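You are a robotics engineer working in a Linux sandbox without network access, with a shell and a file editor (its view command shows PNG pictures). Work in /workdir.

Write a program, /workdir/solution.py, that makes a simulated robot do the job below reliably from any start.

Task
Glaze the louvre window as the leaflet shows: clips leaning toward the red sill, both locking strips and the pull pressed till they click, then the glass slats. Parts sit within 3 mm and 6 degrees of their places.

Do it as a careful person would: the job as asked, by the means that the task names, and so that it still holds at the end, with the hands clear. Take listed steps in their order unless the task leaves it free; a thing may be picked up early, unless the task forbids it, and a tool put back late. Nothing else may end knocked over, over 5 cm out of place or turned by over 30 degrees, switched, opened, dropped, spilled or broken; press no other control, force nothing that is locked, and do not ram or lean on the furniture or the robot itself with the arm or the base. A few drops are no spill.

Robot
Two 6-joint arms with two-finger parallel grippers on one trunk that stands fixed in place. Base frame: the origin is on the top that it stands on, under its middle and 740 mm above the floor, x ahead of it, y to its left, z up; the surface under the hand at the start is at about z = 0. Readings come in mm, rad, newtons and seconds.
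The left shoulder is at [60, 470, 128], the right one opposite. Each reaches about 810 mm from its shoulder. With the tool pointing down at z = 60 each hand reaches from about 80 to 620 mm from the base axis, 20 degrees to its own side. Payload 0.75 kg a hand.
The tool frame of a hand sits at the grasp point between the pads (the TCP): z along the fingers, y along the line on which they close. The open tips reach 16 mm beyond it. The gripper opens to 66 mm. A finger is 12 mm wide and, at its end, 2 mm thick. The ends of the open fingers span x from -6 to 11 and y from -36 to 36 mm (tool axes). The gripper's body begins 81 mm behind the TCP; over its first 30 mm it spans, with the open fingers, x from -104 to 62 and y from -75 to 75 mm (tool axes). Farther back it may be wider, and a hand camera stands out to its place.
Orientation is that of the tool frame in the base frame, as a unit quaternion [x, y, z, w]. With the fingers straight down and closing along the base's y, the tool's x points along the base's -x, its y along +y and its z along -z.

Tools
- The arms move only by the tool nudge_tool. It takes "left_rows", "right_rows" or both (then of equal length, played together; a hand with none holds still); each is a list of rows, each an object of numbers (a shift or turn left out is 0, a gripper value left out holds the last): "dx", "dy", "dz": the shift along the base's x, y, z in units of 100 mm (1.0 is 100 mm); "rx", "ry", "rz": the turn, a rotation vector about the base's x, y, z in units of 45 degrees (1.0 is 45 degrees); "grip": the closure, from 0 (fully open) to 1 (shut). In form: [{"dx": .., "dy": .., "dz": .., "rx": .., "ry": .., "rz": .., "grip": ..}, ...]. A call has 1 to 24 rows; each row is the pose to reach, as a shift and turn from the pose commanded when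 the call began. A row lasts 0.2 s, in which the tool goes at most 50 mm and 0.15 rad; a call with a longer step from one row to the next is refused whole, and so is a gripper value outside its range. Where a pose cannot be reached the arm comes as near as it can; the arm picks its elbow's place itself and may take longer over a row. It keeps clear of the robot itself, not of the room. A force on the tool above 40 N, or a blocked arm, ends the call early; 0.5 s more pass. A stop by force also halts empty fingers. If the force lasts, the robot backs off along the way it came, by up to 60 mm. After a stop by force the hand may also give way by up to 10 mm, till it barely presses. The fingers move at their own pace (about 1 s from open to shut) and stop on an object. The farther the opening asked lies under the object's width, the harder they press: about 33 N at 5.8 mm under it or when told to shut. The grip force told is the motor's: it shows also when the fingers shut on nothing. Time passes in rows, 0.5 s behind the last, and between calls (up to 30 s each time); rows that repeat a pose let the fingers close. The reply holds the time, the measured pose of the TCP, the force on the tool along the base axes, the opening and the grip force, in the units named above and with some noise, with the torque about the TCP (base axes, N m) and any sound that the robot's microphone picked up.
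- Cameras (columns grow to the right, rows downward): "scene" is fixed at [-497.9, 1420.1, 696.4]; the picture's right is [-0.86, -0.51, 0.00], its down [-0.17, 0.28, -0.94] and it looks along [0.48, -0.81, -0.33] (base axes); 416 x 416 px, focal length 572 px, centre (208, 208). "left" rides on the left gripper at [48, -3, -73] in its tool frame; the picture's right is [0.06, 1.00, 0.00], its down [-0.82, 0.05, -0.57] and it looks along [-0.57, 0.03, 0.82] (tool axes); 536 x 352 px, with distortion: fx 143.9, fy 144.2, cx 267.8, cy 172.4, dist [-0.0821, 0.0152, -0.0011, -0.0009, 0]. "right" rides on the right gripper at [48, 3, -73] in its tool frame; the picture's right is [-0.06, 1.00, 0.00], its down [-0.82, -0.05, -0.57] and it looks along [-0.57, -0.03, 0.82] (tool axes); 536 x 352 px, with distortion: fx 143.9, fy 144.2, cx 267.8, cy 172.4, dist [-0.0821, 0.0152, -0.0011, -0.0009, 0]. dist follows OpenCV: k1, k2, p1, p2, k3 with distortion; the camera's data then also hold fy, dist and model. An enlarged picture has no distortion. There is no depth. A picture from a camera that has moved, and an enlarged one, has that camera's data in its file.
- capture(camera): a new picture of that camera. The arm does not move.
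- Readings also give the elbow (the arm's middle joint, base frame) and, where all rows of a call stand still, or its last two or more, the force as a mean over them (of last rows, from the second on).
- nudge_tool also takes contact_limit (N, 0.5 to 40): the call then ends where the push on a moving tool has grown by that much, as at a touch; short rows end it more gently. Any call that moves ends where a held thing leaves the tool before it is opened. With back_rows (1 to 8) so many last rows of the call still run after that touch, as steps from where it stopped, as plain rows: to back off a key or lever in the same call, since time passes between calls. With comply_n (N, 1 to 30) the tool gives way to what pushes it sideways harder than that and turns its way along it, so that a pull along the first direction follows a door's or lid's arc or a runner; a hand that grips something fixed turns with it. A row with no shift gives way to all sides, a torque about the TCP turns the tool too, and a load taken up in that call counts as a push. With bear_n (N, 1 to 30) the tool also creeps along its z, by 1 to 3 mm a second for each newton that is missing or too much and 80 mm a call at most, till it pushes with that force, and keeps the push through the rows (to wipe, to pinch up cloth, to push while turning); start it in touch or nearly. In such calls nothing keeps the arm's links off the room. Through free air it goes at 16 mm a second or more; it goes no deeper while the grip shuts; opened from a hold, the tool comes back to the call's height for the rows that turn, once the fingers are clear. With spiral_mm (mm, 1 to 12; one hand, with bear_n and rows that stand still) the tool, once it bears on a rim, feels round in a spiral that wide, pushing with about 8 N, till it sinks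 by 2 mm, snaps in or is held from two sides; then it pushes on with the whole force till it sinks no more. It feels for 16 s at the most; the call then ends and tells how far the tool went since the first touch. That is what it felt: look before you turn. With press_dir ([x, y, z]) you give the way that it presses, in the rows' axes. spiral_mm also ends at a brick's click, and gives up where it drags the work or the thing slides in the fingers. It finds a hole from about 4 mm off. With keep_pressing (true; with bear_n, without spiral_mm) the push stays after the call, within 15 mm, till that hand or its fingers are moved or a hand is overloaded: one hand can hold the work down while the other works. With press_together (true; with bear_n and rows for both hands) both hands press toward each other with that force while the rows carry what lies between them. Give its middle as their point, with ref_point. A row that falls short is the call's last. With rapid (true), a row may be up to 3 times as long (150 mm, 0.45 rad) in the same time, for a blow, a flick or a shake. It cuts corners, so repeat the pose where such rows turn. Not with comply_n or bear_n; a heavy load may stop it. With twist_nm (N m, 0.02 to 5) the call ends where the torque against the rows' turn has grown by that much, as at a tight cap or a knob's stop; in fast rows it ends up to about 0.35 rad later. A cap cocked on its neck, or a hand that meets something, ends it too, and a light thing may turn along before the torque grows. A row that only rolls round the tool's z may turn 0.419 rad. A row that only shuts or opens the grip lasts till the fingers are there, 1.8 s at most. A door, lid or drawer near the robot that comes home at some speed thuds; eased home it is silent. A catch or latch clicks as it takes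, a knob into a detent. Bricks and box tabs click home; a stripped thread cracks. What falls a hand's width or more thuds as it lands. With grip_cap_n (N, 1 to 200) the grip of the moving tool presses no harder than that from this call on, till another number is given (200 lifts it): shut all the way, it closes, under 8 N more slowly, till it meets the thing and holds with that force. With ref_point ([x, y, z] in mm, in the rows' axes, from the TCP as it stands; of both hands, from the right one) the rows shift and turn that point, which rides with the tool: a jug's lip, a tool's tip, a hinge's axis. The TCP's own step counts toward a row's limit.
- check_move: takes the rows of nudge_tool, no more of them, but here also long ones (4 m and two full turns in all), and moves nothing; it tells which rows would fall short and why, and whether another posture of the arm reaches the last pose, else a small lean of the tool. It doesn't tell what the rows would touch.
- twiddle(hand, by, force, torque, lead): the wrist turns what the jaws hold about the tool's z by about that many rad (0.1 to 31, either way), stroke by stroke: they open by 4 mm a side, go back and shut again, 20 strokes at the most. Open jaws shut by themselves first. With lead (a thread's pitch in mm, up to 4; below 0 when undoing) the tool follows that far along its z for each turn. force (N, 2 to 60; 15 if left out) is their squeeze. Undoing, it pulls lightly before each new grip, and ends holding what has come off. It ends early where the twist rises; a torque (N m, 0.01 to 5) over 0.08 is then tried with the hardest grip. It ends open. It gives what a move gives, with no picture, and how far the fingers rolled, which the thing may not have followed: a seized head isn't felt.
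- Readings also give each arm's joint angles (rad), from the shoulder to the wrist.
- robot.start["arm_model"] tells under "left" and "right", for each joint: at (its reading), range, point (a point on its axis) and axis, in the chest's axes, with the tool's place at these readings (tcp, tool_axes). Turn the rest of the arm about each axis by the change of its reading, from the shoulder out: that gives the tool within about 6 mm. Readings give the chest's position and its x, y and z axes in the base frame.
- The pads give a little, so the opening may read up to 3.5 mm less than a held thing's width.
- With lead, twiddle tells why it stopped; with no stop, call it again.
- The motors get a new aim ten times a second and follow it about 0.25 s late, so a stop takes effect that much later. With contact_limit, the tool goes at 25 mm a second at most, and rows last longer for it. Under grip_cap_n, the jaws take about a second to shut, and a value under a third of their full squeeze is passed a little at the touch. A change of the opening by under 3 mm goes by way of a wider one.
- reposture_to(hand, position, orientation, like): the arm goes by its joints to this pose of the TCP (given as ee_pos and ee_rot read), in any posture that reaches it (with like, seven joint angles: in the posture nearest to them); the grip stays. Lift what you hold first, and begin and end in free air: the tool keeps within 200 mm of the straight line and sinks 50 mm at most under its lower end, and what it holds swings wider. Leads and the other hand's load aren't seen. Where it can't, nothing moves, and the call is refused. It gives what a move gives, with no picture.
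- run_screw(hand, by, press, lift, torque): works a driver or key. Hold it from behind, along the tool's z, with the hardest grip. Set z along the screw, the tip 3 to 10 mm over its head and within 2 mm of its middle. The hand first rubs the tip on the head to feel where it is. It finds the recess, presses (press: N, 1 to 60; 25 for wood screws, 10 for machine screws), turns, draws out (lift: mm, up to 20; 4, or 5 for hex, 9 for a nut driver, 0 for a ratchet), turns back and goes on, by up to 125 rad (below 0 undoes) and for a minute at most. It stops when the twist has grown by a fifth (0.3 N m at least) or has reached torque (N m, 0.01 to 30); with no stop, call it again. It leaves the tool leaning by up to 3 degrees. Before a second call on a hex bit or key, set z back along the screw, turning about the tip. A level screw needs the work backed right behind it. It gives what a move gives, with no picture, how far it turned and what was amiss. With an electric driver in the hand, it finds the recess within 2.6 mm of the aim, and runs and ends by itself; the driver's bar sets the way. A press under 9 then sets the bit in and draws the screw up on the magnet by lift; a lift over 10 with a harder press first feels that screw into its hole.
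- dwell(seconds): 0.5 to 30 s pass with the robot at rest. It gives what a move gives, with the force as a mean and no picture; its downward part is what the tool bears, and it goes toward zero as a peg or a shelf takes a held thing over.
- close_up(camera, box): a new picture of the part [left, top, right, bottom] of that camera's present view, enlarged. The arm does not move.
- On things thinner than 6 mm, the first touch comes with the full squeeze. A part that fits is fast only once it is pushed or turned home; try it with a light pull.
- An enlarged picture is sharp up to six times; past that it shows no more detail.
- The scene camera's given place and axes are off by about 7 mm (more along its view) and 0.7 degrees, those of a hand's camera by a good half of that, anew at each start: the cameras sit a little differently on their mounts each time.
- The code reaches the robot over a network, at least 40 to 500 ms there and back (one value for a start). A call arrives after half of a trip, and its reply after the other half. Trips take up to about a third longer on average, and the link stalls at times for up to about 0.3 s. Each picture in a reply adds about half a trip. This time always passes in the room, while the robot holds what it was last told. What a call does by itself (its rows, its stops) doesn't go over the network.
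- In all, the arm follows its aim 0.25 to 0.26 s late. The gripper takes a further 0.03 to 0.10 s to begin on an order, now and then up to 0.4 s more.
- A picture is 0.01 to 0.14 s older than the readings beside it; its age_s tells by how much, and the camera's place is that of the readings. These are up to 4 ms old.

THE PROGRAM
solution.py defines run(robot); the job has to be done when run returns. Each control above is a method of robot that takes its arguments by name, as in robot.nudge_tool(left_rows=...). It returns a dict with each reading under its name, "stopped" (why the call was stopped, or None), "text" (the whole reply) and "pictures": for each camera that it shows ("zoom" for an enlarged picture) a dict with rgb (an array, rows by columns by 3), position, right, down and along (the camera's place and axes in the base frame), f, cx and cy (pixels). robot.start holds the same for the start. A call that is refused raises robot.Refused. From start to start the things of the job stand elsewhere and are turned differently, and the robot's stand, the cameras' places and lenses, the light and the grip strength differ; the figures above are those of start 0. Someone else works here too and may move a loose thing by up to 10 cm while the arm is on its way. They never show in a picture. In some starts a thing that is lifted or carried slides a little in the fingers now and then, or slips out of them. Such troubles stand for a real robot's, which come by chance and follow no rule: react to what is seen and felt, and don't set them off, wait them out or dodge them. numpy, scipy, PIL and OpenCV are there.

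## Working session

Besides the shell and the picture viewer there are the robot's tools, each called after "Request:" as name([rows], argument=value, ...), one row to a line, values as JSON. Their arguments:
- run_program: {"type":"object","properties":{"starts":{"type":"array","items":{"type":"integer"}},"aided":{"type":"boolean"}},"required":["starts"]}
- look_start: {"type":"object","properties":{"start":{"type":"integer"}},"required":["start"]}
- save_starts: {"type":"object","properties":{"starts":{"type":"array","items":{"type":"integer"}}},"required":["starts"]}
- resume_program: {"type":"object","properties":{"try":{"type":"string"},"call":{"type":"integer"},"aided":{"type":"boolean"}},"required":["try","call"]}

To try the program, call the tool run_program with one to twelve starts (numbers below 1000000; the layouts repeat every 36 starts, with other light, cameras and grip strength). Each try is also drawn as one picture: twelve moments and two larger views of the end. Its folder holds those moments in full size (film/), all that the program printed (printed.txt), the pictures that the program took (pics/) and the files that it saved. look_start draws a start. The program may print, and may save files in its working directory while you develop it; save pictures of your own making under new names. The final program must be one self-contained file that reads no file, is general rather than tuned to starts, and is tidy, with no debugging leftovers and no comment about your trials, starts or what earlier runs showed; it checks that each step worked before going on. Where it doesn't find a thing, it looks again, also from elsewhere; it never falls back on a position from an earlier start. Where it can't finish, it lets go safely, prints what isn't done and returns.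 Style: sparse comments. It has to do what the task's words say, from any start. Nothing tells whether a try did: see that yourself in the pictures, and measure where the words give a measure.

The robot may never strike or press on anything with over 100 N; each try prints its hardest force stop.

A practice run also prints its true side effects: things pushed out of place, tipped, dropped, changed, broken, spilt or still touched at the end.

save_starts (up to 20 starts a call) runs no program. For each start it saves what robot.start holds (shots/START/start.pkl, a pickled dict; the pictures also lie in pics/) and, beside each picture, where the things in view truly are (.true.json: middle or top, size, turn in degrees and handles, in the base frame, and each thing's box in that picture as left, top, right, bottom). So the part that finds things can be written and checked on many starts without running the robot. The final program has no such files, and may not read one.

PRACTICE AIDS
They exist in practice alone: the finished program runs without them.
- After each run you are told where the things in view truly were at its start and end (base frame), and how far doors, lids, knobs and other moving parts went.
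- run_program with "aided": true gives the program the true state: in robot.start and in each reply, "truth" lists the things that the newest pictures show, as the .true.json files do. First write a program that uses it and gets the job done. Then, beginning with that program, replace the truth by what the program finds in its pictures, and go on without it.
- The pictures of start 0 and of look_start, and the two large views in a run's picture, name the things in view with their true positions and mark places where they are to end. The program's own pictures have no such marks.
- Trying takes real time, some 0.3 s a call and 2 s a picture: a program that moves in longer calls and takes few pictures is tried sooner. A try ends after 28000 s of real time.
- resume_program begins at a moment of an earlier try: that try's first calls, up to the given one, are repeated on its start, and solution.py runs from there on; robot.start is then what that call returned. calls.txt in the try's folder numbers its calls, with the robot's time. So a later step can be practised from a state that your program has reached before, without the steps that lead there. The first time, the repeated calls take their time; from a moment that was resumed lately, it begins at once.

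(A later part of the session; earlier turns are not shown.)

```bash
cd /workdir; cat src/d_vision.py src/dz_find.py
```

```text
# ---------------------------------------------------------------- pictures

def ramp(value, zero, one):
    return np.clip((value - zero) / (one - zero), 0, 1)


# Colour classes, from lightness, blueness and greenness as logarithms relative to the table.
TINTS = {
    'top': lambda light, blue, green: ramp(blue, .35, .48) * ramp(green, .05, .02) * ramp(light, -.35, -.1),
    'red': lambda light, blue, green: ramp(green, -.1, -.2),
    'grey': lambda light, blue, green: ramp(blue, .12, .36) * ramp(green, .09, .05),
    'white': lambda light, blue, green: ramp(blue, .12, .32) * ramp(green, .09, .05) * ramp(light, -.25, .15),
    'paper': lambda light, blue, green: ramp(blue, .12, .3) * ramp(light, 1, .7),
    'wood': lambda light, blue, green: ramp(abs(blue), .14, .08),
    'pull': lambda light, blue, green: ramp(green - .3 * blue, .13, .22) * ramp(blue, 0, -.15),
    'slat': lambda light, blue, green: ramp(blue, .15, .3) * ramp(light + 10 * green, .5, .9),
    'strip': lambda light, blue, green: ramp(blue - 2 * green, 0, .16) * ramp(blue, .34, .22) * ramp(green, -.14, -.08),
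    'tan': lambda light, blue, green: ramp(3 * green - blue, .06, .18) * ramp(blue, -.5, -.35) * ramp(light, -.4, .1),
    'dark': lambda light, blue, green: ramp(light, .6, -1.2),
}


def lookup(image, uv, outside=0):
    flat = uv.reshape(-1, 2).astype(np.float32)
    grid = np.resize(flat, (len(flat) // 1000 + 1, 1000, 2))
    found = cv2.remap(image, grid, None, cv2.INTER_LINEAR, borderValue=(outside,) * 4)
    return found.reshape((-1,) + image.shape[2:])[:len(flat)].reshape(uv.shape[:-1] + image.shape[2:])


class Shot:
    """An enlarged picture of a hand's camera, with the joint values at that moment."""

    def __init__(self, arm, picture, q):
        self.arm, self.q, self.width = arm, q, arm.width
        self.rgb, self.f = picture['rgb'], float(picture['f'])
        self.centre = np.array([picture['cx'], picture['cy']]) - .5
        self.size = np.array(self.rgb.shape[1::-1])
        self.other = arm.other.q, arm.other.width
        self.cache = {}
        self.place()

    def place(self):
        self.camera = self.arm.tool(self.q) @ self.arm.mount
        self.cache.clear()

    def pixels(self, seen):
        return np.clip(self.centre + self.f * seen[..., :2] / np.maximum(seen[..., 2:], 1e-3), -2e4, 2e4)

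    def project(self, points):
        return self.pixels(apply(inv(self.camera), points))

    def rays(self, uv):
        uv = (np.asarray(uv, float) - self.centre) / self.f
        return unit(np.concatenate([uv, np.ones_like(uv[..., :1])], -1)) @ self.camera[:3, :3].T

    def on_plane(self, uv, z):
        rays = self.rays(uv)
        return self.camera[:3, 3] + rays * (z - self.camera[2, 3]) / np.minimum(rays[..., 2:], -1e-3)

    def silhouette(self, bodies, grow=0):
        mask = np.zeros(self.size[::-1], np.uint8)
        for solid, T in bodies:
            T = inv(self.camera) @ T
            for piece in solid.pieces:
                seen = apply(T, piece)
                front, back = seen[seen[:, 2] > 10], seen[seen[:, 2] <= 10]
                if len(front):
                    cuts = front + (back[:, None] - front) * ((front[:, 2] - 10) / (front[:, 2] - back[:, None, 2]))[..., None]
                    uv = self.pixels(np.r_[front, cuts.reshape(-1, 3)])
                    cv2.fillConvexPoly(mask, cv2.convexHull(np.int32(uv * 8)), 1, shift=3)
        return cv2.dilate(mask, np.ones((2 * grow + 1,) * 2, np.uint8)) > 0

    def free(self):
        """1 where the camera's own hand is not in the way."""
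        if 'free' not in self.cache:
            hand = hand_solid(round(self.width)), self.camera @ inv(self.arm.mount)
            self.cache['free'] = np.float32(~self.silhouette([hand], 2))
        return self.cache['free']

    def other_hand(self):
        return hand_solid(round(self.other[1])), self.arm.other.tool(self.other[0])

    def robot(self):
        """Where the arms, their feet and the camera's pole show."""
        if 'robot' not in self.cache:
            mask = np.uint8(self.silhouette([self.other_hand()] + STANDS, 2))
            for arm, q, last in ((self.arm, self.q, 9), (self.arm.other, self.other[0], None)):
                centres, radii = arm.balls(q)
                for centre, radius in zip(apply(inv(self.camera), centres[:last]), radii):
                    if centre[2] > radius:
                        uv = self.pixels(centre + radius * SPHERE)
                        cv2.fillConvexPoly(mask, cv2.convexHull(np.int32(uv)), 1)
            self.cache['robot'] = mask > 0
        return self.cache['robot']

    def smooth(self):
        if 'smooth' not in self.cache:
            self.cache['smooth'] = cv2.GaussianBlur(np.float32(self.rgb), (0, 0), .8)
        return self.cache['smooth']

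    def tint(self, name):
        if name not in self.cache:
            r, g, b = cv2.split(np.log(self.smooth() + 3) - np.float32(np.log(self.arm.table + 3)))
            self.cache[name] = np.uint8(255 * TINTS[name](g, b - r, g - (r + b) / 2))
        return self.cache[name] / np.float32(255)


def table_colour(shots):
    pixels = np.concatenate([shot.smooth()[:200:3, ::3].reshape(-1, 3) for shot in shots]) + 3
    tone = np.log(pixels)
    chroma = np.c_[tone[:, 0] - tone[:, 2], 3 * tone[:, 1] - 1.5 * (tone[:, 0] + tone[:, 2])]
    keep = (abs(chroma[:, 0] - .42) < .22) & (abs(pixels[:, 1] - 95) < 60)
    for reach in (.15, .1, .07):
        middle = np.median(chroma[keep], 0)
        keep = (norm(chroma - middle, axis=1) < reach) & (abs(pixels[:, 1] - 95) < 60)
    red, green = middle[0] / 2, middle[1] / 3
    return np.median(pixels[keep, 1]) * np.exp([red - green, 0, -red - green]) - 3


# ---------------------------------------------------------------- fitting shapes to edges

def edge_samples(solid, T, shot, camera, bodies, outer):
    """Edge points of the solid that the shot shows, their pixels and the edge normals there."""
    eye = apply(inv(T), camera[:3, 3])
    facing = [((eye - solid.at) * n).sum(1) > 0 for n in solid.normals]
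    rim = facing[0] != facing[1]
    k = np.flatnonzero(rim if outer else rim | (facing[0] & solid.sharp))
    view = inv(camera) @ T
    seen = apply(view, solid.at[k])
    uv, outward = shot.pixels(seen), unit(solid.normals[0] + solid.normals[1])[k]
    along = unit(shot.pixels(apply(view, solid.at[k] + .1 * solid.tangent[k])) - uv)
    normal = along[:, ::-1] * (1, -1)
    normal *= np.where(((shot.pixels(apply(view, solid.at[k] + .1 * outward)) - uv) * normal).sum(1) < 0, -1, 1)[:, None]
    keep = np.flatnonzero((lookup(shot.free(), uv) > .99) & (seen[:, 2] > 15))
    keep = keep[~solid.hides(solid.at[k[keep]] + .25 * outward[keep], eye)]
    cell = np.c_[uv[keep] // 4, np.arctan2(*normal[keep].T) // 1.6 + 4] @ [1e4, 10, 1]
    keep = keep[np.unique(cell, return_index=True)[1]]
    if outer:
        beyond = solid.at[k[keep]] + 1.5 * outward[keep]
        keep = keep[~solid.hides(beyond + 400 * unit(beyond - eye), eye)]
    for other, at in bodies + [shot.other_hand()]:
        keep = keep[~other.hides(apply(inv(at) @ T, solid.at[k[keep]] + .3 * outward[keep]), apply(inv(at), camera[:3, 3]))]
    return seen[keep], uv[keep], normal[keep]


def edge_peaks(shot, uv, normal, span, tint):
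    """Offsets along each normal of the strongest edges, and their strengths."""
    step = max(.5, span / 20)
    offsets = np.arange(-span - 3 * step, span + 3.1 * step, step)
    line = uv[:, None] + offsets[:, None] * normal[:, None]
    side = (normal[:, ::-1] * (1, -1))[:, None] * max(1.3, step)
    image = shot.tint(tint) if tint else shot.smooth()
    profile = (lookup(image, line - side) + lookup(image, line) + lookup(image, line + side)) / 3
    drop = profile[:, :-4] + profile[:, 1:-3] - profile[:, 3:-1] - profile[:, 4:]
    if tint:
        strength = drop / 1.2
    else:
        strength = norm(drop, axis=2) / (profile[:, 2:-2].mean(2) + 30) * 1.4
    free = lookup(shot.free(), line) > .99
    a, b, c = strength[:, :-2], strength[:, 1:-1], strength[:, 2:]
    peak = np.where((b >= a) & (b > c) & free[:, :-6] & free[:, 6:], b, 0).clip(0)
    place = offsets[3:-3] + step * .5 * (a - c) / np.minimum(a - 2 * b + c, -1e-6)
    best = np.argsort(-peak, 1)[:, :4]
    peak = np.take_along_axis(peak, best, 1)
    return np.where(peak > 0, np.take_along_axis(place, best, 1), 0), peak ** 2 / (peak ** 2 + .3 ** 2)


def fit(solid, T, shots, prior, pivot=None, loose=None, tint=None, bodies=(), starts=40):
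    """Fit a solid's pose to the edges in the shots.

    prior holds the deviations (or the covariance) of the pose in the axes of pivot; loose those of
    the cameras. Returns the pose, its quality and its covariance. The quality is the share of the edges
    that were found, and less if those that fix some one direction were not.
    """
    pivot = T @ shift(*solid.middle) if pivot is None else pivot
    n = 6 + (0 if loose is None else 6 * len(shots))
    cov = np.diag(np.resize(np.ones(6) if loose is None else loose, n) ** 2)
    cov[:6, :6] = np.diag(prior ** 2) if prior.ndim == 1 else prior
    stiff, root, x, scale = np.linalg.inv(cov), np.linalg.cholesky(cov), np.zeros(n), 1.
    coarse, fine = bool(tint), 0
    while fine < 2:
        moved = pivot @ twist(x[:6])
        rows = []
        for i, shot in enumerate(shots):
            camera = shot.camera if loose is None else shot.camera @ twist(x[6 + 6 * i:][:6])
            seen, uv, normal = edge_samples(solid, moved @ inv(pivot) @ T, shot, camera, list(bodies), coarse)
            slope = np.c_[normal, -(normal * seen[:, :2]).sum(1) / seen[:, 2]] * shot.f / seen[:, 2:]
            view = inv(moved) @ camera
            J, local = np.zeros((len(uv), n)), slope @ view[:3, :3].T
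            J[:, :6] = np.c_[slope @ (camera[:3, :3].T @ pivot[:3, :3]), np.cross(apply(view, seen), local)]
            if loose is not None:
                J[:, 6 + 6 * i:12 + 6 * i] = -np.c_[slope, np.cross(seen, slope)]
            rows.append((shot, uv, normal, J))
        J = np.concatenate([row[3] for row in rows])
        if len(J) < 12:
            return T, 0., cov[:6, :6]
        reach = 2.5 * scale * np.percentile(norm(J @ root, axis=1), 80)
        span = float(np.clip(reach, 3, 60))
        peaks = [edge_peaks(shot, uv, normal, span, tint if coarse else None) for shot, uv, normal, _ in rows if len(uv)]
        place, strength = (np.concatenate(p).astype(np.float32) for p in zip(*peaks))
        k = slice(None, None, 1 + len(J) // 300 if span > 3 else 1)
        J, place, strength = J[k], place[k], strength[k]
        steps = RNG.normal(size=(starts if span > 3 else 1, n)) @ root.T * scale * span / max(reach, 3)
        steps[0] = 0
        products = (J[:, :, None] * J[:, None]).reshape(len(J), -1)
        for sigma in np.geomspace(span / 3.5, max(.55, span / 14), 7):
            miss = place - np.float32(steps @ J.T)[..., None]
            vote = strength * np.exp(np.maximum(miss * miss * np.float32(-.5 / sigma ** 2), -30))
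            total = vote.sum(2)
            weight = .3 / (total + .3) / sigma ** 2
            info = ((total * weight) @ products).reshape(-1, n, n) + stiff
            score = .3 * np.log(total + .3).sum(1) - .5 * ((x + steps) @ stiff * (x + steps)).sum(1)
            pull = ((vote * miss).sum(2) * weight) @ J - (x + steps) @ stiff
            steps = steps + np.linalg.solve(info, pull[..., None])[..., 0]
        best = score.argmax()
        x = x + steps[best]
        fine += span == 3 and not coarse
        scale *= .35
        coarse = coarse and span > 16
    miss = place - (J @ steps[best])[:, None]
    found, ways = ((abs(miss) < 1) & (strength > .12)).any(1), unit(J[:, :3])
    shares = np.linalg.eigvals(np.linalg.solve(*(ways.T * weight @ ways + 2 * np.eye(3) for weight in (1, found))))
    quality = min(found.mean(), shares.real.min() + .2)
    return pivot @ twist(x[:6]) @ inv(pivot) @ T, quality, np.linalg.inv((info[best] - stiff) / 4 + stiff)[:6, :6]


# ---------------------------------------------------------------- maps of the table

class Chart:
    """A level grid over the table, filled from shots wherever no known body is in the way."""

    def __init__(self, shots, cell, bodies=(), robot=True):
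        self.shots, self.cell, self.levels = shots, cell, {}
        self.xy = np.stack(np.meshgrid(np.arange(-60., 780, cell), np.arange(-700., 660, cell)), -1)
        self.masks = [np.uint8(shot.free() * ~shot.silhouette(bodies, 2) * ~(shot.robot() & robot)) for shot in shots]

    def of(self, tint, z):
        """A colour class at this height; steep views count most."""
        if z not in self.levels:
            points = np.float32(np.dstack([self.xy, np.full(self.xy.shape[:2], z)]))
            self.levels = {z: []}
            for shot, mask in zip(self.shots, self.masks):
                uv = np.float32(shot.project(points.reshape(-1, 3)).reshape(self.xy.shape))
                steep = np.float32(unit(shot.camera[:3, 3] - points)[..., 2])
                self.levels[z].append((uv, lookup(mask, uv) * steep ** 4 * (steep > .42)))
        total = sum(lookup(shot.tint(tint), uv) * weight for shot, (uv, weight) in zip(self.shots, self.levels[z]))
        return total / (sum(weight for _, weight in self.levels[z]) + 1e-3)

    def match(self, layers, reach, yaws, allowed=1):
        """Best score and pose for (image, pattern) layers; a pattern is a function of x and y."""
        n = int(reach / self.cell)
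        x, y = np.meshgrid(*[np.arange(-n, n + 1) * self.cell] * 2)
        results = []
        for a in np.radians(yaws):
            u, v = x * np.cos(a) + y * np.sin(a), y * np.cos(a) - x * np.sin(a)
            scores = allowed * sum(cv2.filter2D(np.float32(image), -1, np.float32(pattern(u, v)),
                                                borderType=cv2.BORDER_CONSTANT) for image, pattern in layers)
            results.append((scores.max(), shift(*self.xy.reshape(-1, 2)[scores.argmax()]) @ spin(2, a)))
        return max(results, key=lambda result: result[0])

    def spot(self, image, solid, allowed, ring=12):
        """Best score and pose for the solid's plan, filled in the image and with nothing round it."""
        def pattern(x, y):
            gap = np.min([np.maximum(abs(x - (a + A) / 2) - (A - a) / 2, abs(y - (b + B) / 2) - (B - b) / 2)
                          for (a, b, _), (A, B, _) in ((piece.min(0), piece.max(0)) for piece in solid.pieces)], 0)
            return share(gap < 0) - share(abs(gap - 3 - ring / 2) < ring / 2)

        return self.match([(image, pattern)], solid.radius + ring + 6, np.arange(0, 180, 400 / solid.radius), allowed)

    def within(self, reach, point):
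        return norm(self.xy - point[:2], axis=2) < reach

    def table(self, margin):
        """1 within the table's outline, less a margin."""
        wood = cv2.morphologyEx(np.uint8(self.of('wood', 0) > .5), cv2.MORPH_OPEN, np.ones((7, 7), np.uint8))
        inside = np.zeros_like(wood)
        if wood.any():
            cv2.fillConvexPoly(inside, cv2.convexHull(cv2.findNonZero(wood)), 1)
        return cv2.erode(inside, np.ones((2 * int(margin / self.cell) + 1,) * 2, np.uint8))


def share(mask):
    return mask / max(mask.sum(), 1)


def spot_frame(shots, yaws=np.arange(0, 360, 6)):
    """Score and rough pose of the frame, from its grey top and its red sill."""
    def top(x, y):
        edge = np.maximum(abs(x) - 134, abs(y - 6) - 129)
        return share(abs(edge) < 13) - .5 * share(abs(edge - 38) < 10) - .5 * share(abs(edge + 45) < 20)

    def sill(x, y):
        return .8 * share((abs(x) < 150) & (abs(y + 142) < 10))

    chart = Chart(shots, 6)
    return chart.match([(cv2.GaussianBlur(chart.of(tint, FRAME_TOP), (0, 0), 1), pattern)
                        for tint, pattern in (('top', top), ('red', sill))], 250, yaws)


def find_mount(arm, shots):
    """Where the camera truly sits, from the outline of the open fingers."""
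    tip = [(x, y, 16) for x in (-1.5, 8.4) for y in (0, .8)]
    cuts = [[(x, y, z) for x in (-1.5 - .351 * (16 - z), 8.4 + .212 * (16 - z))
             for y in (.094 * (16 - z), .8 + .402 * (16 - z))] for z in (-18, -40)]
    pieces = [(np.array(p) + (0, shots[0].width / 2, 0)) * (1, s, 1) for p in (tip + cuts[0], cuts[0] + cuts[1])
              for s in (-1, 1)]
    fingers = Solid(pieces, 1.5)
    near = fingers.at[:, 2] > -17
    fingers.at, fingers.tangent, fingers.sharp = fingers.at[near], fingers.tangent[near], np.zeros(near.sum(), bool)
    fingers.normals = [n[near] for n in fingers.normals]
    mean = copy(shots[0])
    mean.rgb = np.exp(np.mean([np.log(shot.rgb + 20.) for shot in shots], 0)) - 20
    mean.camera = shift(z=-2000) @ arm.given_mount
    mean.cache = {'free': np.ones(mean.size[::-1], np.float32)}
    T, quality, _ = fit(fingers, shift(z=-2000), [mean], spread((5, 4, 6), .15), mean.camera, tint='dark', starts=200)
    return inv(T) @ mean.camera, quality


# ---------------------------------------------------------------- finding things

CLEAR_FIT, GOOD_FIT, FAIR_FIT = .7, .62, .5
LOW_THINGS = (TRAY, STRIP_RACK, PULL_RACK, SLAT_RACK)
OVER = shift(z=12) @ ry(180)  # turns a strip over


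def tall(bodies):
    return [body for body in bodies if body[0] not in LOW_THINGS]


def best_shots(shots, solid, T, bodies, count):
    """The shots that show most of a solid from nearest by."""
    points, scores = apply(T, solid.at[::1 + len(solid.at) // 60]), []
    for shot in shots:
        eye, seen = shot.camera[:3, 3], lookup(shot.free(), shot.project(points))
        for other, at in tall(bodies) + STANDS + [shot.other_hand()]:
            seen *= ~other.hides(apply(inv(at), points), apply(inv(at), eye))
        scores.append(seen.mean() ** 2 * unit(eye - points.mean(0))[2] / norm(eye - points.mean(0)))
    return [shots[k] for k in np.argsort(scores)[::-1][:count] if scores[k] >= .2 * max(scores)]


def spot_leaflet(shots, bodies):
    def band(z):
        def pattern(x, y):
            y = y - .577 * (z - 8)
            inside = (abs(x) < 200) & (abs(y - 25) < 20)
            return (share(inside) - .5 * share((abs(abs(x) - 240) < 20) & (abs(y - 25) < 20))
                    - (z < 20) * share((abs(x) < 200) & (abs(y + 20) < 15)))
        return chart.of('paper', z), pattern

    chart = Chart(shots, 6, bodies)
    score, T = chart.match([band(8), band(120)], 290, np.arange(-165, -14, 3))
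    views = best_shots(shots, BOARD, T, bodies, 5)
    return score, fit(BOARD, T, views, spread((8, 8, .1), (.1, .1, 2)), T, spread(1.5, .3), 'paper', bodies)[0]


def spot_holder(solid, shots, bodies):
    """Score and pose of the tray or of a rack."""
    chart = Chart(shots, 3, bodies)
    allowed = chart.table(20) * ~np.any([chart.within(other.radius * .8, T[:, 3]) for other, T in bodies
                                         if other in LOW_THINGS + (FRAME,)], 0)
    score, T = chart.spot(chart.of('tan', 4 if solid is TRAY else solid.high[2]), solid, allowed)
    doubt = spread((3, 3, .1), (.1, .1, 250 / solid.radius))
    return score, fit(solid, T, best_shots(shots, solid, T, bodies, 3), doubt, T, spread(1.5, .3), bodies=bodies)[0]


def spot_part(kind, shots, bodies, near):
    """Score and rough pose of the likeliest part of this kind that the bodies do not account for."""
    chart = Chart(shots, 3, tall(bodies), kind is not SLAT)
    allowed = chart.table(12 + kind.solid.radius / 4)
    if near is not None:
        allowed = allowed * chart.within(220, near)
    if kind is SLAT:
        score, T = chart.spot(np.min([chart.of('slat', z) for z in (45, 68, 90)], 0), kind.solid, allowed, 24)
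        return score, T @ shift(z=51)
    if kind is STRIP:
        score, T = chart.spot(chart.of('strip', 21), kind.solid, allowed)
        return score, T @ shift(z=9)
    image = chart.of('pull' if kind is PULL else 'grey', 14) * allowed
    if kind is not PULL:
        pale = cv2.GaussianBlur(chart.of('white', 14), (0, 0), 4) / (cv2.GaussianBlur(image, (0, 0), 4) + 1e-3)
        image = image * ((pale > .3) == (kind is WHITE))
    scores = cv2.GaussianBlur(np.float32(image), (0, 0), kind.solid.radius / 3 / chart.cell)
    return scores.max(), shift(*chart.xy.reshape(-1, 2)[scores.argmax()], 13) @ shift(*-kind.centre)


def cover_search(kind, shots, centre, bodies):
    """Some poses near a centre in which the part's silhouette covers its colour, each with its score."""
    maps = []
    for shot in shots:
        image = 2 * shot.tint('pull' if kind is PULL else 'grey') - 1
        others = shot.silhouette(tall(bodies), 1) | shot.robot()
        maps.append(np.where(others, np.minimum(image, 0) / 2, image) * shot.free())
    middle = shift(*kind.centre)

    def cover(T, blur):
        total = 0
        for shot, image in zip(shots, maps):
            view = np.float32(inv(shot.camera) @ T)
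            k = (unit(apply(inv(view @ middle), np.zeros(3))) @ kind.views.T).argmax(-1)
            sigma = blur * shot.f / max(np.median(view[..., 2, 3]), 50)
            found = lookup(cv2.GaussianBlur(image, (0, 0), sigma), shot.pixels(apply(view, kind.patches[k])))
            total = total + found.mean(-1) * kind.areas[k]
        return total / len(shots)

    turns = Rotation.from_quat(RNG.normal(size=(4000, 4))).as_matrix()
    T = pose(turns, centre + RNG.normal(size=(4000, 3)) * 4) @ inv(middle)
    T = T[np.argsort(-cover(T, 3))[:60]]
    for scale in np.geomspace(1, .15, 12):
        steps = RNG.normal(size=(len(T), 16, 6)) * spread(4, 9) * scale * RNG.random((len(T), 16, 1))
        steps[:, 0] = 0
        tries = T[:, None] @ middle @ twist(steps) @ inv(middle)
        scores = cover(tries, .5 + 2 * scale)
        T, scores = tries[np.arange(len(T)), scores.argmax(1)], scores.max(1)
    chosen = []
    for k in np.argsort(-scores):
        if len(chosen) < 5 and scores[k] > scores.max() - .25 and all(kind.apart(T[k], other) > 9 for other, _ in chosen):
            chosen.append((T[k], scores[k]))
    return chosen


def upside_down(T, shots, bodies):
    """Whether a strip at T shows its pegs on the face that should be plain, or none where they should be."""
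    grid, wrong = np.mgrid[-5:6, -8:9, :1].reshape(3, -1).T, []
    for shot, side, y in product(shots, (-1, 1), (-PEG_Y, PEG_Y)):
        patch, eye = apply(T, grid + (0, y, 6 + 6 * side)), shot.camera[:3, 3]
        uv = shot.project(patch)
        hidden = any(solid.hides(apply(inv(at), patch), apply(inv(at), eye)).any() for solid, at in bodies + [shot.other_hand()])
        if side * unit(eye - patch.mean(0)) @ T[:3, 2] > .4 and lookup(shot.free(), uv).min() > .99 and not hidden:
            wrong.append((np.log(lookup(shot.smooth(), uv).mean(1) + 10).std() > .06) == (side > 0))
    return len(wrong) > 1 and np.mean(wrong) > .7


def seek(kind, shots, rough, bodies):
    """Pose of a part that lies about here, in whatever way, and the quality of the fit."""
    doubt, core = kind.doubt(2, 4), [kind.centre]
    if kind is SLAT:
        guesses, doubt = [(rough, 0)], spread((6, 3, 2), (1.5, .7, 2))
    elif kind is STRIP:
        level = shift(*rough[:2, 3]) @ spin(2, np.arctan2(-rough[0, 1], rough[1, 1]))
        guesses = [(level @ shift(z=z) @ ry(roll) @ shift(z=-6), bonus)
                   for z, roll, bonus in ((20, 0, .04), (14, 0, .04), (6, 180, 0), (10, 90, -.06), (10, -90, -.06),
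                                          (11, 45, -.06), (11, -45, -.06))] + [(rough, 0)]
        doubt, core = spread((2.5, 6, 2), (2, 1.5, 1.5)), [(0, y, 6) for y in range(-132, 133, 22)]
    else:
        guesses = cover_search(kind, shots, apply(rough, kind.centre), bodies)
    results = []
    for slide in (0, 18, -18, 36, -36, 54, -54) if kind.long else (0,):
        for guess, bonus in guesses:
            guess = guess @ shift(*slide * unit(kind.tips[-1] - kind.tips[0]))
            T, quality, _ = fit(kind.solid, guess, shots, doubt, loose=spread(1.2, .25), bodies=bodies)
            sunk = max(0, -apply(T, kind.solid.corners)[:, 2].min() - 3)
            quality *= clearance(apply(T, core), 0, tall(bodies)) > -1
            results.append((quality + bonus / 2 - .02 * sunk, T, quality))
        _, T, quality = max(results, key=lambda result: result[0])
        if not .25 < quality < GOOD_FIT + .08:
            break
        guesses = [(T, 0)] if slide == 0 else guesses
    return T @ OVER if kind is STRIP and upside_down(T, shots, bodies) else T, quality


def find_part(kind, shots, bodies, near=None):
    """Pose of one more part of this kind, or None."""
    best, tried = (.45, None), []
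    for _ in range(4):
        score, rough = spot_part(kind, shots, bodies + tried, near)
        if score < .15:
            break
        T, quality = seek(kind, best_shots(shots, kind.solid, rough, bodies, 3), rough, bodies)
        LOG('   find', kind.name, '%.2f %.2f' % (score, quality), apply(T, kind.solid.middle).round())
        best = max(best, (quality, T), key=lambda found: found[0])
        if quality > GOOD_FIT:
            break
        tried.append((Solid([box(*zip(kind.solid.low - 8, kind.solid.high + 8))]), rough))
    return best[1]
```

```bash
cd /workdir; cat src/e_arm.py src/f_rig.py
```

```text
# ---------------------------------------------------------------- the arms

# How far a joint trails its command: fixed, by its load, by friction, and by friction under load.
LAG = np.array([(0, 0, -5.7, 0), (0, 2.8, -3, -1.2), (0, 2.9, -2, -1.3),
                (0, 11, -2.7, -2.5), (0, 4, -1.7, -2.5), (0, 0, -5.3, 0)]) * 1e-3
LAG_DOUBT = np.array([(1, 0, 1.5, 0), (1.5, .4, 1.5, .3), (2, .6, 2, .4),
                      (1, 2, 1, 1), (1, 1.5, 1, 1), (1, 0, 1.5, 0)])[..., None] ** 2 * np.eye(4) * 1e-6
LINK_BALLS = ((1, (0, 0, 0), 60), (1, (0, 0, 100), 35), (1, (0, 0, 160), 35), (1, (0, 0, 220), 40),
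              (1, (20, 0, 285), 60), (2, (0, 0, 0), 55), (2, (0, 0, 60), 35), (2, (0, 0, 110), 30),
              (2, (0, 0, 160), 36), (2, (0, 0, 205), 38), (2, (0, 0, 255), 40), (2, (0, 0, 300), 42))
OPEN = 66.


class Arm:
    """One arm: its readings, its calibration and its motion."""

    def __init__(self, rig, name):
        self.rig, self.name, self.side = rig, name, 1 if name == 'left' else -1
        along = unit([-.5735, .034 * self.side, .8182])
        down = unit(np.cross(along, [.0595 * self.side, 1, 0]))
        self.given_mount = pose(np.c_[np.cross(down, along), down, along], [47.7, -2.8 * self.side, -73.1])
        self.mount = self.given_mount
        self.errors = np.zeros(23)
        self.lag, self.lag_doubt = LAG, LAG_DOUBT
        self.camera_offsets = []
        self.aim = self.held = self.planned = self.table = self.way_out = None
        self.update()
        self.sighted = self.q

    @property
    def other(self):
        return self.rig.arms[self.side > 0]

    @property
    def width(self):
        return self.rig.reading[self.name + '_gripper_width']

    @property
    def push(self):
        return self.rig.reading[self.name + '_force'][2]

    def update(self):
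        """Joint values, made finer by the reading of the tool's pose."""
        reading, s = self.rig.reading, self.side
        q = np.array(reading[self.name + '_joint angles'])[[0, 1, 3, 4, 5, 6]] * [-s, 1, 1, -s, 1, -s]
        T = pose(Rotation.from_quat(reading[self.name + '_ee_rot']).as_matrix(), reading[self.name + '_ee_pos'])
        F, J, weight = forward(s, q), jacobian(s, q), spread(.1, .06) ** -2
        miss = np.r_[T[:3, 3] - F[:3, 3], untwist(T @ inv(F))[3:]]
        self.q = q + np.linalg.solve(J.T * weight @ J + np.eye(6) * 4e6, J.T @ (weight * miss))

    def corrections(self, q, errors):
        """Joint offsets and flex, and the pose error of the arm's foot."""
        flex = np.r_[0, errors[6:11]] if errors.ndim == 1 else np.c_[np.zeros(len(errors)), errors[:, 6:11]]
        foot = pose(p=shoulder(self.side))
        return errors[..., :6] + flex * gravity(self.side, q), foot @ twist(errors[..., 11:17]) @ inv(foot)

    def tool(self, q=None, errors=None):
        """True pose of the tool at these joint readings."""
        q = self.q if q is None else q
        errors = self.errors if errors is None else errors
        offsets, foot = self.corrections(q, errors)
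        return foot @ forward(self.side, q + offsets) @ twist(errors[..., 17:])

    def eye(self):
        return (self.tool() @ self.mount)[:3, 3]

    def solve(self, T):
        """Joint readings at which the tool truly has this pose."""
        q = inverse(self.side, inv(self.corrections(self.q, self.errors)[1]) @ T @ inv(twist(self.errors[17:])))
        return q - self.corrections(q, self.errors)[0]

    def balls(self, q, width=None, held=None):
        hand = hand_balls(self.width if width is None else width)
        if held:
            part, grip = held
            hand = np.r_[hand, np.c_[apply(grip, part.balls[:, :3]), part.balls[:, 3]]]
        links = chain(self.side, q + self.errors[:6])
        centres = [apply(links[..., k, :, :], [at]) for k, at, _ in LINK_BALLS]
        centres.append(apply(self.tool(q), hand[:, :3]))
        return np.concatenate(centres, -2), np.r_[[r for *_, r in LINK_BALLS], hand[:, 3]]

    def room(self, q, bodies, width=None, held=None, alone=False):
        """Gap (up to 30 mm) to the bodies and, counted short, to the other arm; negative out of reach."""
        centres, radii = self.balls(q, width, held)
        gap = clearance(centres[..., 4:, :], radii[4:], bodies + FIXTURES)
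        first = len(LINK_BALLS)
        gap = np.minimum(gap, ball_gap(centres[..., :5, :], radii[:5], centres[..., first - 1:, :], radii[first - 1:]))
        if not alone:
            gap = np.minimum(gap, .6 * ball_gap(centres, radii, *self.other.balls(self.other.q, held=self.other.held)))
        return np.where(slack(q) > 0, gap, -99)

    def sync(self):
        """Make the commanded pose known again by naming it outright."""
        aim = self.aim_for(self.q, np.zeros(6))
        T = forward(self.side, aim)
        self.rig.call('reposture_to', hand=self.name, position=T[:3, 3].tolist(),
                      orientation=Rotation.from_matrix(T[:3, :3]).as_quat().tolist())
        self.aim = aim

    def loads(self, q, way):
        torque = gravity(self.side, q, self.held[0].mass if self.held else 0)
        return np.stack(np.broadcast_arrays(1., torque, way, way * abs(torque)), -1)

    def aim_for(self, q, way):
        """Command that makes up for sag and for friction in joints that move this way."""
        return q - (self.loads(q, way) * self.lag).sum(-1)

    def play(self, aims, opening=None, **options):
        """Command these joint values, one to a row."""
        rows = [self.aim]
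        for aim in aims:
            a, b = forward(self.side, np.array([rows[-1], aim]))
            n = int(max(norm(a[:3, 3] - b[:3, 3]) / 47, angle(a, b) / 8.2)) + 1
            rows += list(np.linspace(rows[-1], aim, n + 1)[1:])
        rows = np.array(rows[1:])
        grip = {} if opening is None else {'grip': float(np.clip(1 - opening / OPEN, 0, 1))}
        while len(rows):
            start, T = forward(self.side, self.aim), forward(self.side, rows[:24])
            T = T[:np.r_[angle(T, start) > 160, True].argmax()]
            steps = np.c_[(T[:, :3, 3] - start[:3, 3]) / 100, untwist(T @ inv(start))[:, 3:] / (np.pi / 4)]
            steps = [dict(zip(('dx', 'dy', 'dz', 'rx', 'ry', 'rz'), step), **grip) for step in steps.tolist()]
            reply = self.rig.call('nudge_tool', **{self.name + '_rows': steps}, **options)
            self.aim, rows = rows[len(T) - 1], rows[len(T):]
            if reply['stopped'] or 'out of reach' in reply['text']:
                self.sync()
                self.other.sync()
                raise Trouble(f"the {self.name} arm stopped: {reply['stopped'] or 'out of reach'}")

    def follow(self, path, pace=1., opening=None):
        """Run along a joint path, easing in and out of each leg."""
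        aims = []
        for a, b in zip(path, path[1:]):
            T = forward(self.side, np.linspace(a, b, 30))
            length = np.r_[0, np.maximum(norm(np.diff(T[:, :3, 3], axis=0), axis=1) / 45,
                                         angle(T[1:], T[:-1]) / 7.8).cumsum()] / pace + np.arange(30) * 1e-6
            ease = min(1., length[-1] / 2)
            marks = np.r_[ease * .5, np.linspace(ease, length[-1] - ease, int(length[-1] - 2 * ease) + 2)[1:],
                          length[-1] - ease * .3, length[-1]][-2 if length[-1] < .7 else 0:]
            share = np.interp(marks, length, np.linspace(0, 1, 30))
            aims += list(self.aim_for(a + share[:, None] * (b - a), np.clip((b - a) / .004, -1, 1)))
        self.play(aims + aims[-1:], opening)
        self.learn(b, np.clip((b - a) / .004, -1, 1))

    def glide(self, *targets, step=4., opening=None, free=True):
        """Move in straight lines through these poses of the tool; in free air, learn from the miss."""
        q, here, aims = self.q, self.tool(), []
        for T in targets:
            change = untwist(inv(here) @ T)
            n = int(max(norm(change[:3]), 120 * norm(change[3:])) / step) + 1
            path = np.r_[[q], self.solve(here @ twist(np.linspace(0, 1, n + 1)[1:, None] * change))]
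            if slack(path[1:]).min() < -.06 or abs(np.diff(path, axis=0)).max() > .4:
                raise Trouble(f'the {self.name} arm does not reach')
            ways = np.clip(np.diff(path, axis=0) * n / .0015, -1, 1)
            aims += list(self.aim_for(path[1:], ways))
            q, here = path[-1], T
        self.play(aims + aims[-1:], opening)
        if free:
            self.learn(q, ways[-1])

    def learn(self, q, way):
        miss, loads = self.q - q, self.loads(q, way)
        cross = (self.lag_doubt @ loads[..., None])[..., 0]
        gain = cross * ((abs(way) > .99) * (abs(miss) < .02) / ((cross * loads).sum(1) + 1e-5))[:, None]
        self.lag = self.lag + gain * miss[:, None]
        self.lag_doubt = self.lag_doubt - gain[:, :, None] * cross[:, None] + .005 * LAG_DOUBT

    def settle(self, T, points, tolerance, tries=4):
        """Glide to a pose, and again until these points of the tool are near enough to their places."""
        for _ in range(tries):
            self.glide(T)
            if norm(apply(self.tool(), points) - apply(T, points), axis=-1).max() < tolerance:
                break

    def back_off(self):
        """Leave close quarters by the way that was noted for it."""
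        T, self.way_out = self.way_out, None
        if T is not None:
            self.glide(T, step=7, free=False)

    def fingers(self, opening):
        self.play([self.aim] * 2, opening)

    def route(self, goal, bodies):
        """A collision-free joint path, by way of one or two other postures if need be."""
        def room(q):
            return self.room(np.clip(q, LOWEST + 1e-3, HIGHEST - 1e-3), bodies, held=self.held)

        if slack(goal) < -.06:
            raise Trouble(f'the {self.name} arm does not reach')
        ends = np.array([self.q, goal])
        allowed = np.minimum(room(ends) - 1.5, 18)

        def free(a, b):
            n = int(abs(b - a) @ [40, 40, 35, 15, 20, 8]) + 3
            q = np.linspace(a, b, n)[1:-1]
            away = (abs(q[:, None] - ends) @ [400, 400, 350, 150, 200, 80])
            need = np.minimum((allowed + .08 * away).min(1), 18)
            return all((room(q[k::4]) > need[k::4]).all() for k in range(min(4, len(q))))

        if free(*ends):
            return list(ends)
        tools = self.tool(ends)
        near = [self.solve(shift(z=up) @ tools @ shift(z=-back))
                for up, back in ((40, 0), (0, 50), (90, 0), (50, 50), (160, 0), (110, 70), (240, 0))]
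        vias = np.r_[np.concatenate(near), [self.rest(), (near[4][0] + near[4][1]) / 2]]
        for attempt in range(3):
            if attempt:
                extra = ends[0] + RNG.random((40, 1)) * (ends[1] - ends[0]) + RNG.normal(size=(40, 6)) * .3 * attempt
                vias = np.r_[vias, extra - [0, .25, .1, 0, 0, 0]]
            vias = vias[(room(vias) > 12) & (slack(vias) > 0)]
            checked = {}

            def leg(i, j):
                if (i, j) not in checked:
                    checked[i, j] = free(nodes[i], nodes[j])
                return checked[i, j]

            nodes = np.r_[ends, vias]
            cost = (abs(nodes[:, None] - nodes) * [2, 2, 2, 1, 1, 1]).max(-1) + .3
            options = [(0, i, 1) for i in range(2, len(nodes))]
            options += [(0, i, j, 1) for i, j in product(range(2, len(nodes)), repeat=2) if i != j]
            for option in sorted(options, key=lambda o: cost[o[:-1], o[1:]].sum()):
                if len(checked) > 150:
                    break
                if leg(*option[:2]) and leg(*option[-2:]) and leg(*option[1:3]):
                    return list(nodes[list(option)])
        raise Trouble(f'no free path for the {self.name} arm')

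    def go(self, q, bodies, opening=None):
        self.way_out = None
        self.follow(self.route(q, bodies), .6 if self.held and self.held[0].mass > .1 else 1, opening)

    def facing(self, eye, target, roll, slant=7):
        """Joint values that put the camera at eye and the target above the fingertips in its picture."""
        ahead = unit(np.subtract(target, eye))
        side = unit(np.cross(ahead, -rz(roll)[..., :3, 0]))
        T = pose(np.stack([np.cross(side, ahead), side, ahead], -1), eye) @ ry(slant)
        return self.solve(T @ shift(*-self.mount[:3, 3]))

    def viewpoint(self, points, distance, bodies, dislike, hiding):
        """A free posture that shows the points from about this far; dislike rates directions to the eye."""
        target, n = points.mean(0), 4000
        toward = unit(RNG.normal(size=(n, 3)))
        toward[:, 2] = abs(toward[:, 2])
        far = np.exp(abs(RNG.normal(size=n)) * .5)
        eyes = target + toward * (distance * far)[:, None]
        q = self.facing(eyes, target, RNG.uniform(0, 360, n), RNG.uniform(0, 20, n))
        cost = dislike(toward) + 1.5 * np.log(far) + .25 * (abs(q - self.q) * [2, 2, 2, 1, 1, 1]).max(1)
        order, best = np.flatnonzero(slack(q) > .04), []
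        order = order[np.argsort(cost[order])]
        for first in range(0, len(order), 60):
            if len(best) < 40:
                k = order[first:first + 60]
                best += list(k[self.room(q[k], bodies) > 20])
        if not best:
            raise Trouble(f'the {self.name} camera has no viewpoint')
        centres, radii = self.other.balls(self.other.q)
        for k in best:
            tool = self.tool(q[k])
            seen = apply(inv(tool @ self.mount), points)
            hidden = (abs(seen[:, :2]) > seen[:, 2:] * (1.4, 1.15)).any(1)
            for solid, T in hiding + [(hand_solid(round(OPEN)), tool)]:
                hidden |= solid.hides(apply(inv(T), points), apply(inv(T), eyes[k]))
            ray, offset = unit(eyes[k] - points), centres[:, None] - points
            along = np.clip((offset * ray).sum(2), 0, norm(eyes[k] - target))
            hidden |= (norm(offset - along[..., None] * ray, axis=2) < radii[:, None]).any(0)
            cost[k] += 5 * hidden.mean()
        return q[min(best, key=lambda k: cost[k])]

    def rest(self, turn=.1):
        return np.array([turn * self.side, -.55, 1.75, 0, 1.6, 0])


# ---------------------------------------------------------------- the robot and its calibration

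# Per arm: joint offsets, joint flex, pose of its foot, and a rest that changes with the posture.
ARM_ERRORS = np.r_[.03, .025, .025, .05, .05, .05, .0008, .001, .005, .005, 1e-5, spread(3, .5), spread(.7, .17)]
WIDE_BOX = (90, 0, 446, 234)
SIGHTED = .58


class Rig:
    """The robot, with a Kalman filter over the arms' errors and the places of the frame and the tray."""

    def __init__(self, robot):
        self.robot, self.reading = robot, robot.start
        self.arms = [Arm(self, 'left'), Arm(self, 'right')]
        self.cov, self.marks, self.clicks = None, [np.eye(4), np.eye(4)], 0
        self.lens = {name: {k: v for k, v in picture.items() if k != 'rgb'}
                     for name, picture in robot.start['pictures'].items()}

    def ask(self, tool, **arguments):
        try:
            reply = getattr(self.robot, tool)(**arguments)
        except self.robot.Refused as refusal:
            raise Trouble(f'{tool} was refused: {refusal}') from None
        heard = ' '.join(re.findall('heard:.*', reply['text']))
        self.clicks += heard.count('snap') + heard.count('click') - heard.count('pop')
        return reply

    def call(self, tool, **arguments):
        self.reading = self.ask(tool, **arguments)
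        for arm in self.arms:
            arm.update()
        return self.reading

    def snap(self, arm, points=None, margin=8):
        """A picture of the wide view, or enlarged to hold these points."""
        window = WIDE_BOX
        if points is not None:
            seen, lens = apply(inv(arm.tool() @ arm.mount), points), self.lens[arm.name]
            xy = np.clip(seen[:, :2] / np.maximum(seen[:, 2:], 1), -1.5, 1.5)
            r2 = (xy * xy).sum(1, keepdims=True)
            uv = xy * (1 + r2 * (lens['dist'][0] + r2 * lens['dist'][1])) * lens['f'] + (lens['cx'], lens['cy'])
            half = np.clip(np.ptp(uv, axis=0) / 2 + margin, (40, 26), (200, 130))
            middle = np.clip((uv.min(0) + uv.max(0)) / 2, half, (536, 352) - half)
            window = np.r_[middle - half, middle + half].round(1)
        picture = self.ask('close_up', camera=arm.name, box=[float(v) for v in window])['pictures']['zoom']
        return self.shot(arm, picture)

    def shot(self, arm, picture):
        R = Rotation.from_matrix(np.c_[picture['right'], picture['down'], picture['along']]).as_matrix()
        T = pose(R, picture['position']) @ inv(arm.given_mount)
        arm.camera_offsets.append(T[:3, 3] - forward(arm.side, arm.q)[:3, 3])
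        arm.q = inverse(arm.side, shift(*-np.median(arm.camera_offsets, 0)) @ T)
        return Shot(arm, picture, arm.q)

    @property
    def frame(self):
        return self.marks[0]

    def doubt(self, mm, degrees, anew=None, mark=0):
        k = slice(46 + 3 * mark, 49 + 3 * mark)
        if anew is not None:
            self.marks[mark] = anew
            self.cov[k], self.cov[:, k] = 0, 0
        self.cov[k, k] += np.diag([mm, mm, np.radians(degrees)]) ** 2

    def sight(self, shot, solid=FRAME, bodies=(), guess=None, least=SIGHTED):
        """Fit the frame or the tray in a shot and learn from it; gives the quality, or 0 if it was not there."""
        arm, mark = shot.arm, int(solid is TRAY)
        first, place = 0 if arm.side > 0 else 23, self.marks[mark]
        own, rest = np.r_[first:first + 23, 46 + 3 * mark:49 + 3 * mark], slice(first + 17, first + 23)
        kept = np.exp(-abs(shot.q - arm.sighted) @ [3, 3, 3, 1.5, 1.5, 1])
        arm.sighted = shot.q
        arm.errors[17:] *= kept
        self.cov[rest] *= kept
        self.cov[:, rest] *= kept
        self.cov[rest, rest] += np.diag(ARM_ERRORS[17:] ** 2 * (1.02 - kept ** 2))
        shot.place()
        before = shot.camera

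        def moved(T, change):
            return shift(change[..., 0], change[..., 1]) @ T @ spin(2, change[..., 2])

        def view(change):
            """How the thing would seem moved, about the camera, after this change of state."""
            camera = arm.tool(shot.q, arm.errors + change[..., :23]) @ arm.mount
            return untwist(inv(camera) @ moved(place, change[..., 23:]) @ inv(place) @ before)

        H = view(np.eye(26) * 1e-5).T / 1e-5
        cross = self.cov[:, own] @ H.T
        expected = H @ cross[own]
        if guess is None:
            T, quality, left = fit(solid, place, [shot], expected, before, bodies=bodies)
        else:
            guess = fit(FRAME_FACE, guess, [shot], spread((8, 8, 12), 2.5), tint='top', bodies=bodies, starts=100)[0]
            T, quality, left = fit(solid, guess, [shot], spread(3, .6), bodies=bodies)
            left = adjoint(inv(before) @ guess @ shift(*solid.middle), left)
        measured, change = untwist(inv(before) @ T @ inv(place) @ before), np.zeros(len(self.cov))
        self.last = quality, measured, expected + left
        if quality < least or measured @ np.linalg.solve(expected + left, measured) > 45:
            return 0
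        gain = cross @ np.linalg.inv(expected if guess is None else expected + left)
        for _ in range(4):
            change = gain @ (measured - view(change[own]) + H @ change[own])
        self.cov -= gain @ (expected - left if guess is None else expected + left) @ gain.T
        for k, each in enumerate(self.arms):
            each.errors = each.errors + change[23 * k:23 * k + 23]
        self.marks = [moved(T, step) for T, step in zip(self.marks, change[46:].reshape(2, 3))]
        shot.place()
        return quality

    def calibrate(self, shots):
        """Camera mounts, the arms' errors and the frame's place from the first pictures."""
        self.cov = np.diag(np.r_[ARM_ERRORS, ARM_ERRORS, np.ones(6)] ** 2)
        for arm in self.arms:
            own = [shot for shot in shots if shot.arm is arm]
            if len(own) < 3:
                raise Trouble(f'the {arm.name} arm could not look round')
            arm.table, arm.errors = table_colour(own), np.zeros(23)
            arm.mount, quality = find_mount(arm, own)
            if quality < .5:
                arm.mount = arm.given_mount
                raise Trouble(f'the {arm.name} camera does not make out its fingers')
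        for shot in shots:
            shot.place()
        score, frame = max((spot_frame([shot]) for shot in shots), key=lambda found: found[0])
        if score < .45:
            raise Trouble('the frame is not in sight')
        self.doubt(40, 8, frame)
        yaws = np.degrees(np.arctan2(frame[1, 0], frame[0, 0])) + np.arange(-12, 13, 4)
        spotted = sorted(((*spot_frame([shot], yaws), shot) for shot in shots), key=lambda found: -found[0])
        used = []
        for score, guess, shot in spotted:
            before = shot.camera
            shot.place()
            guess = shot.camera @ inv(before) @ guess
            if score > .3 and norm(guess[:3, 3] - self.frame[:3, 3]) < 110 and self.sight(shot, guess=guess):
                used.append(shot)
        used += [shot for shot in shots if used and shot not in used and self.sight(shot)]
        if min(sum(shot.arm is arm for shot in used) for arm in self.arms) < 2:
            raise Trouble('the frame was not made out well enough')
```

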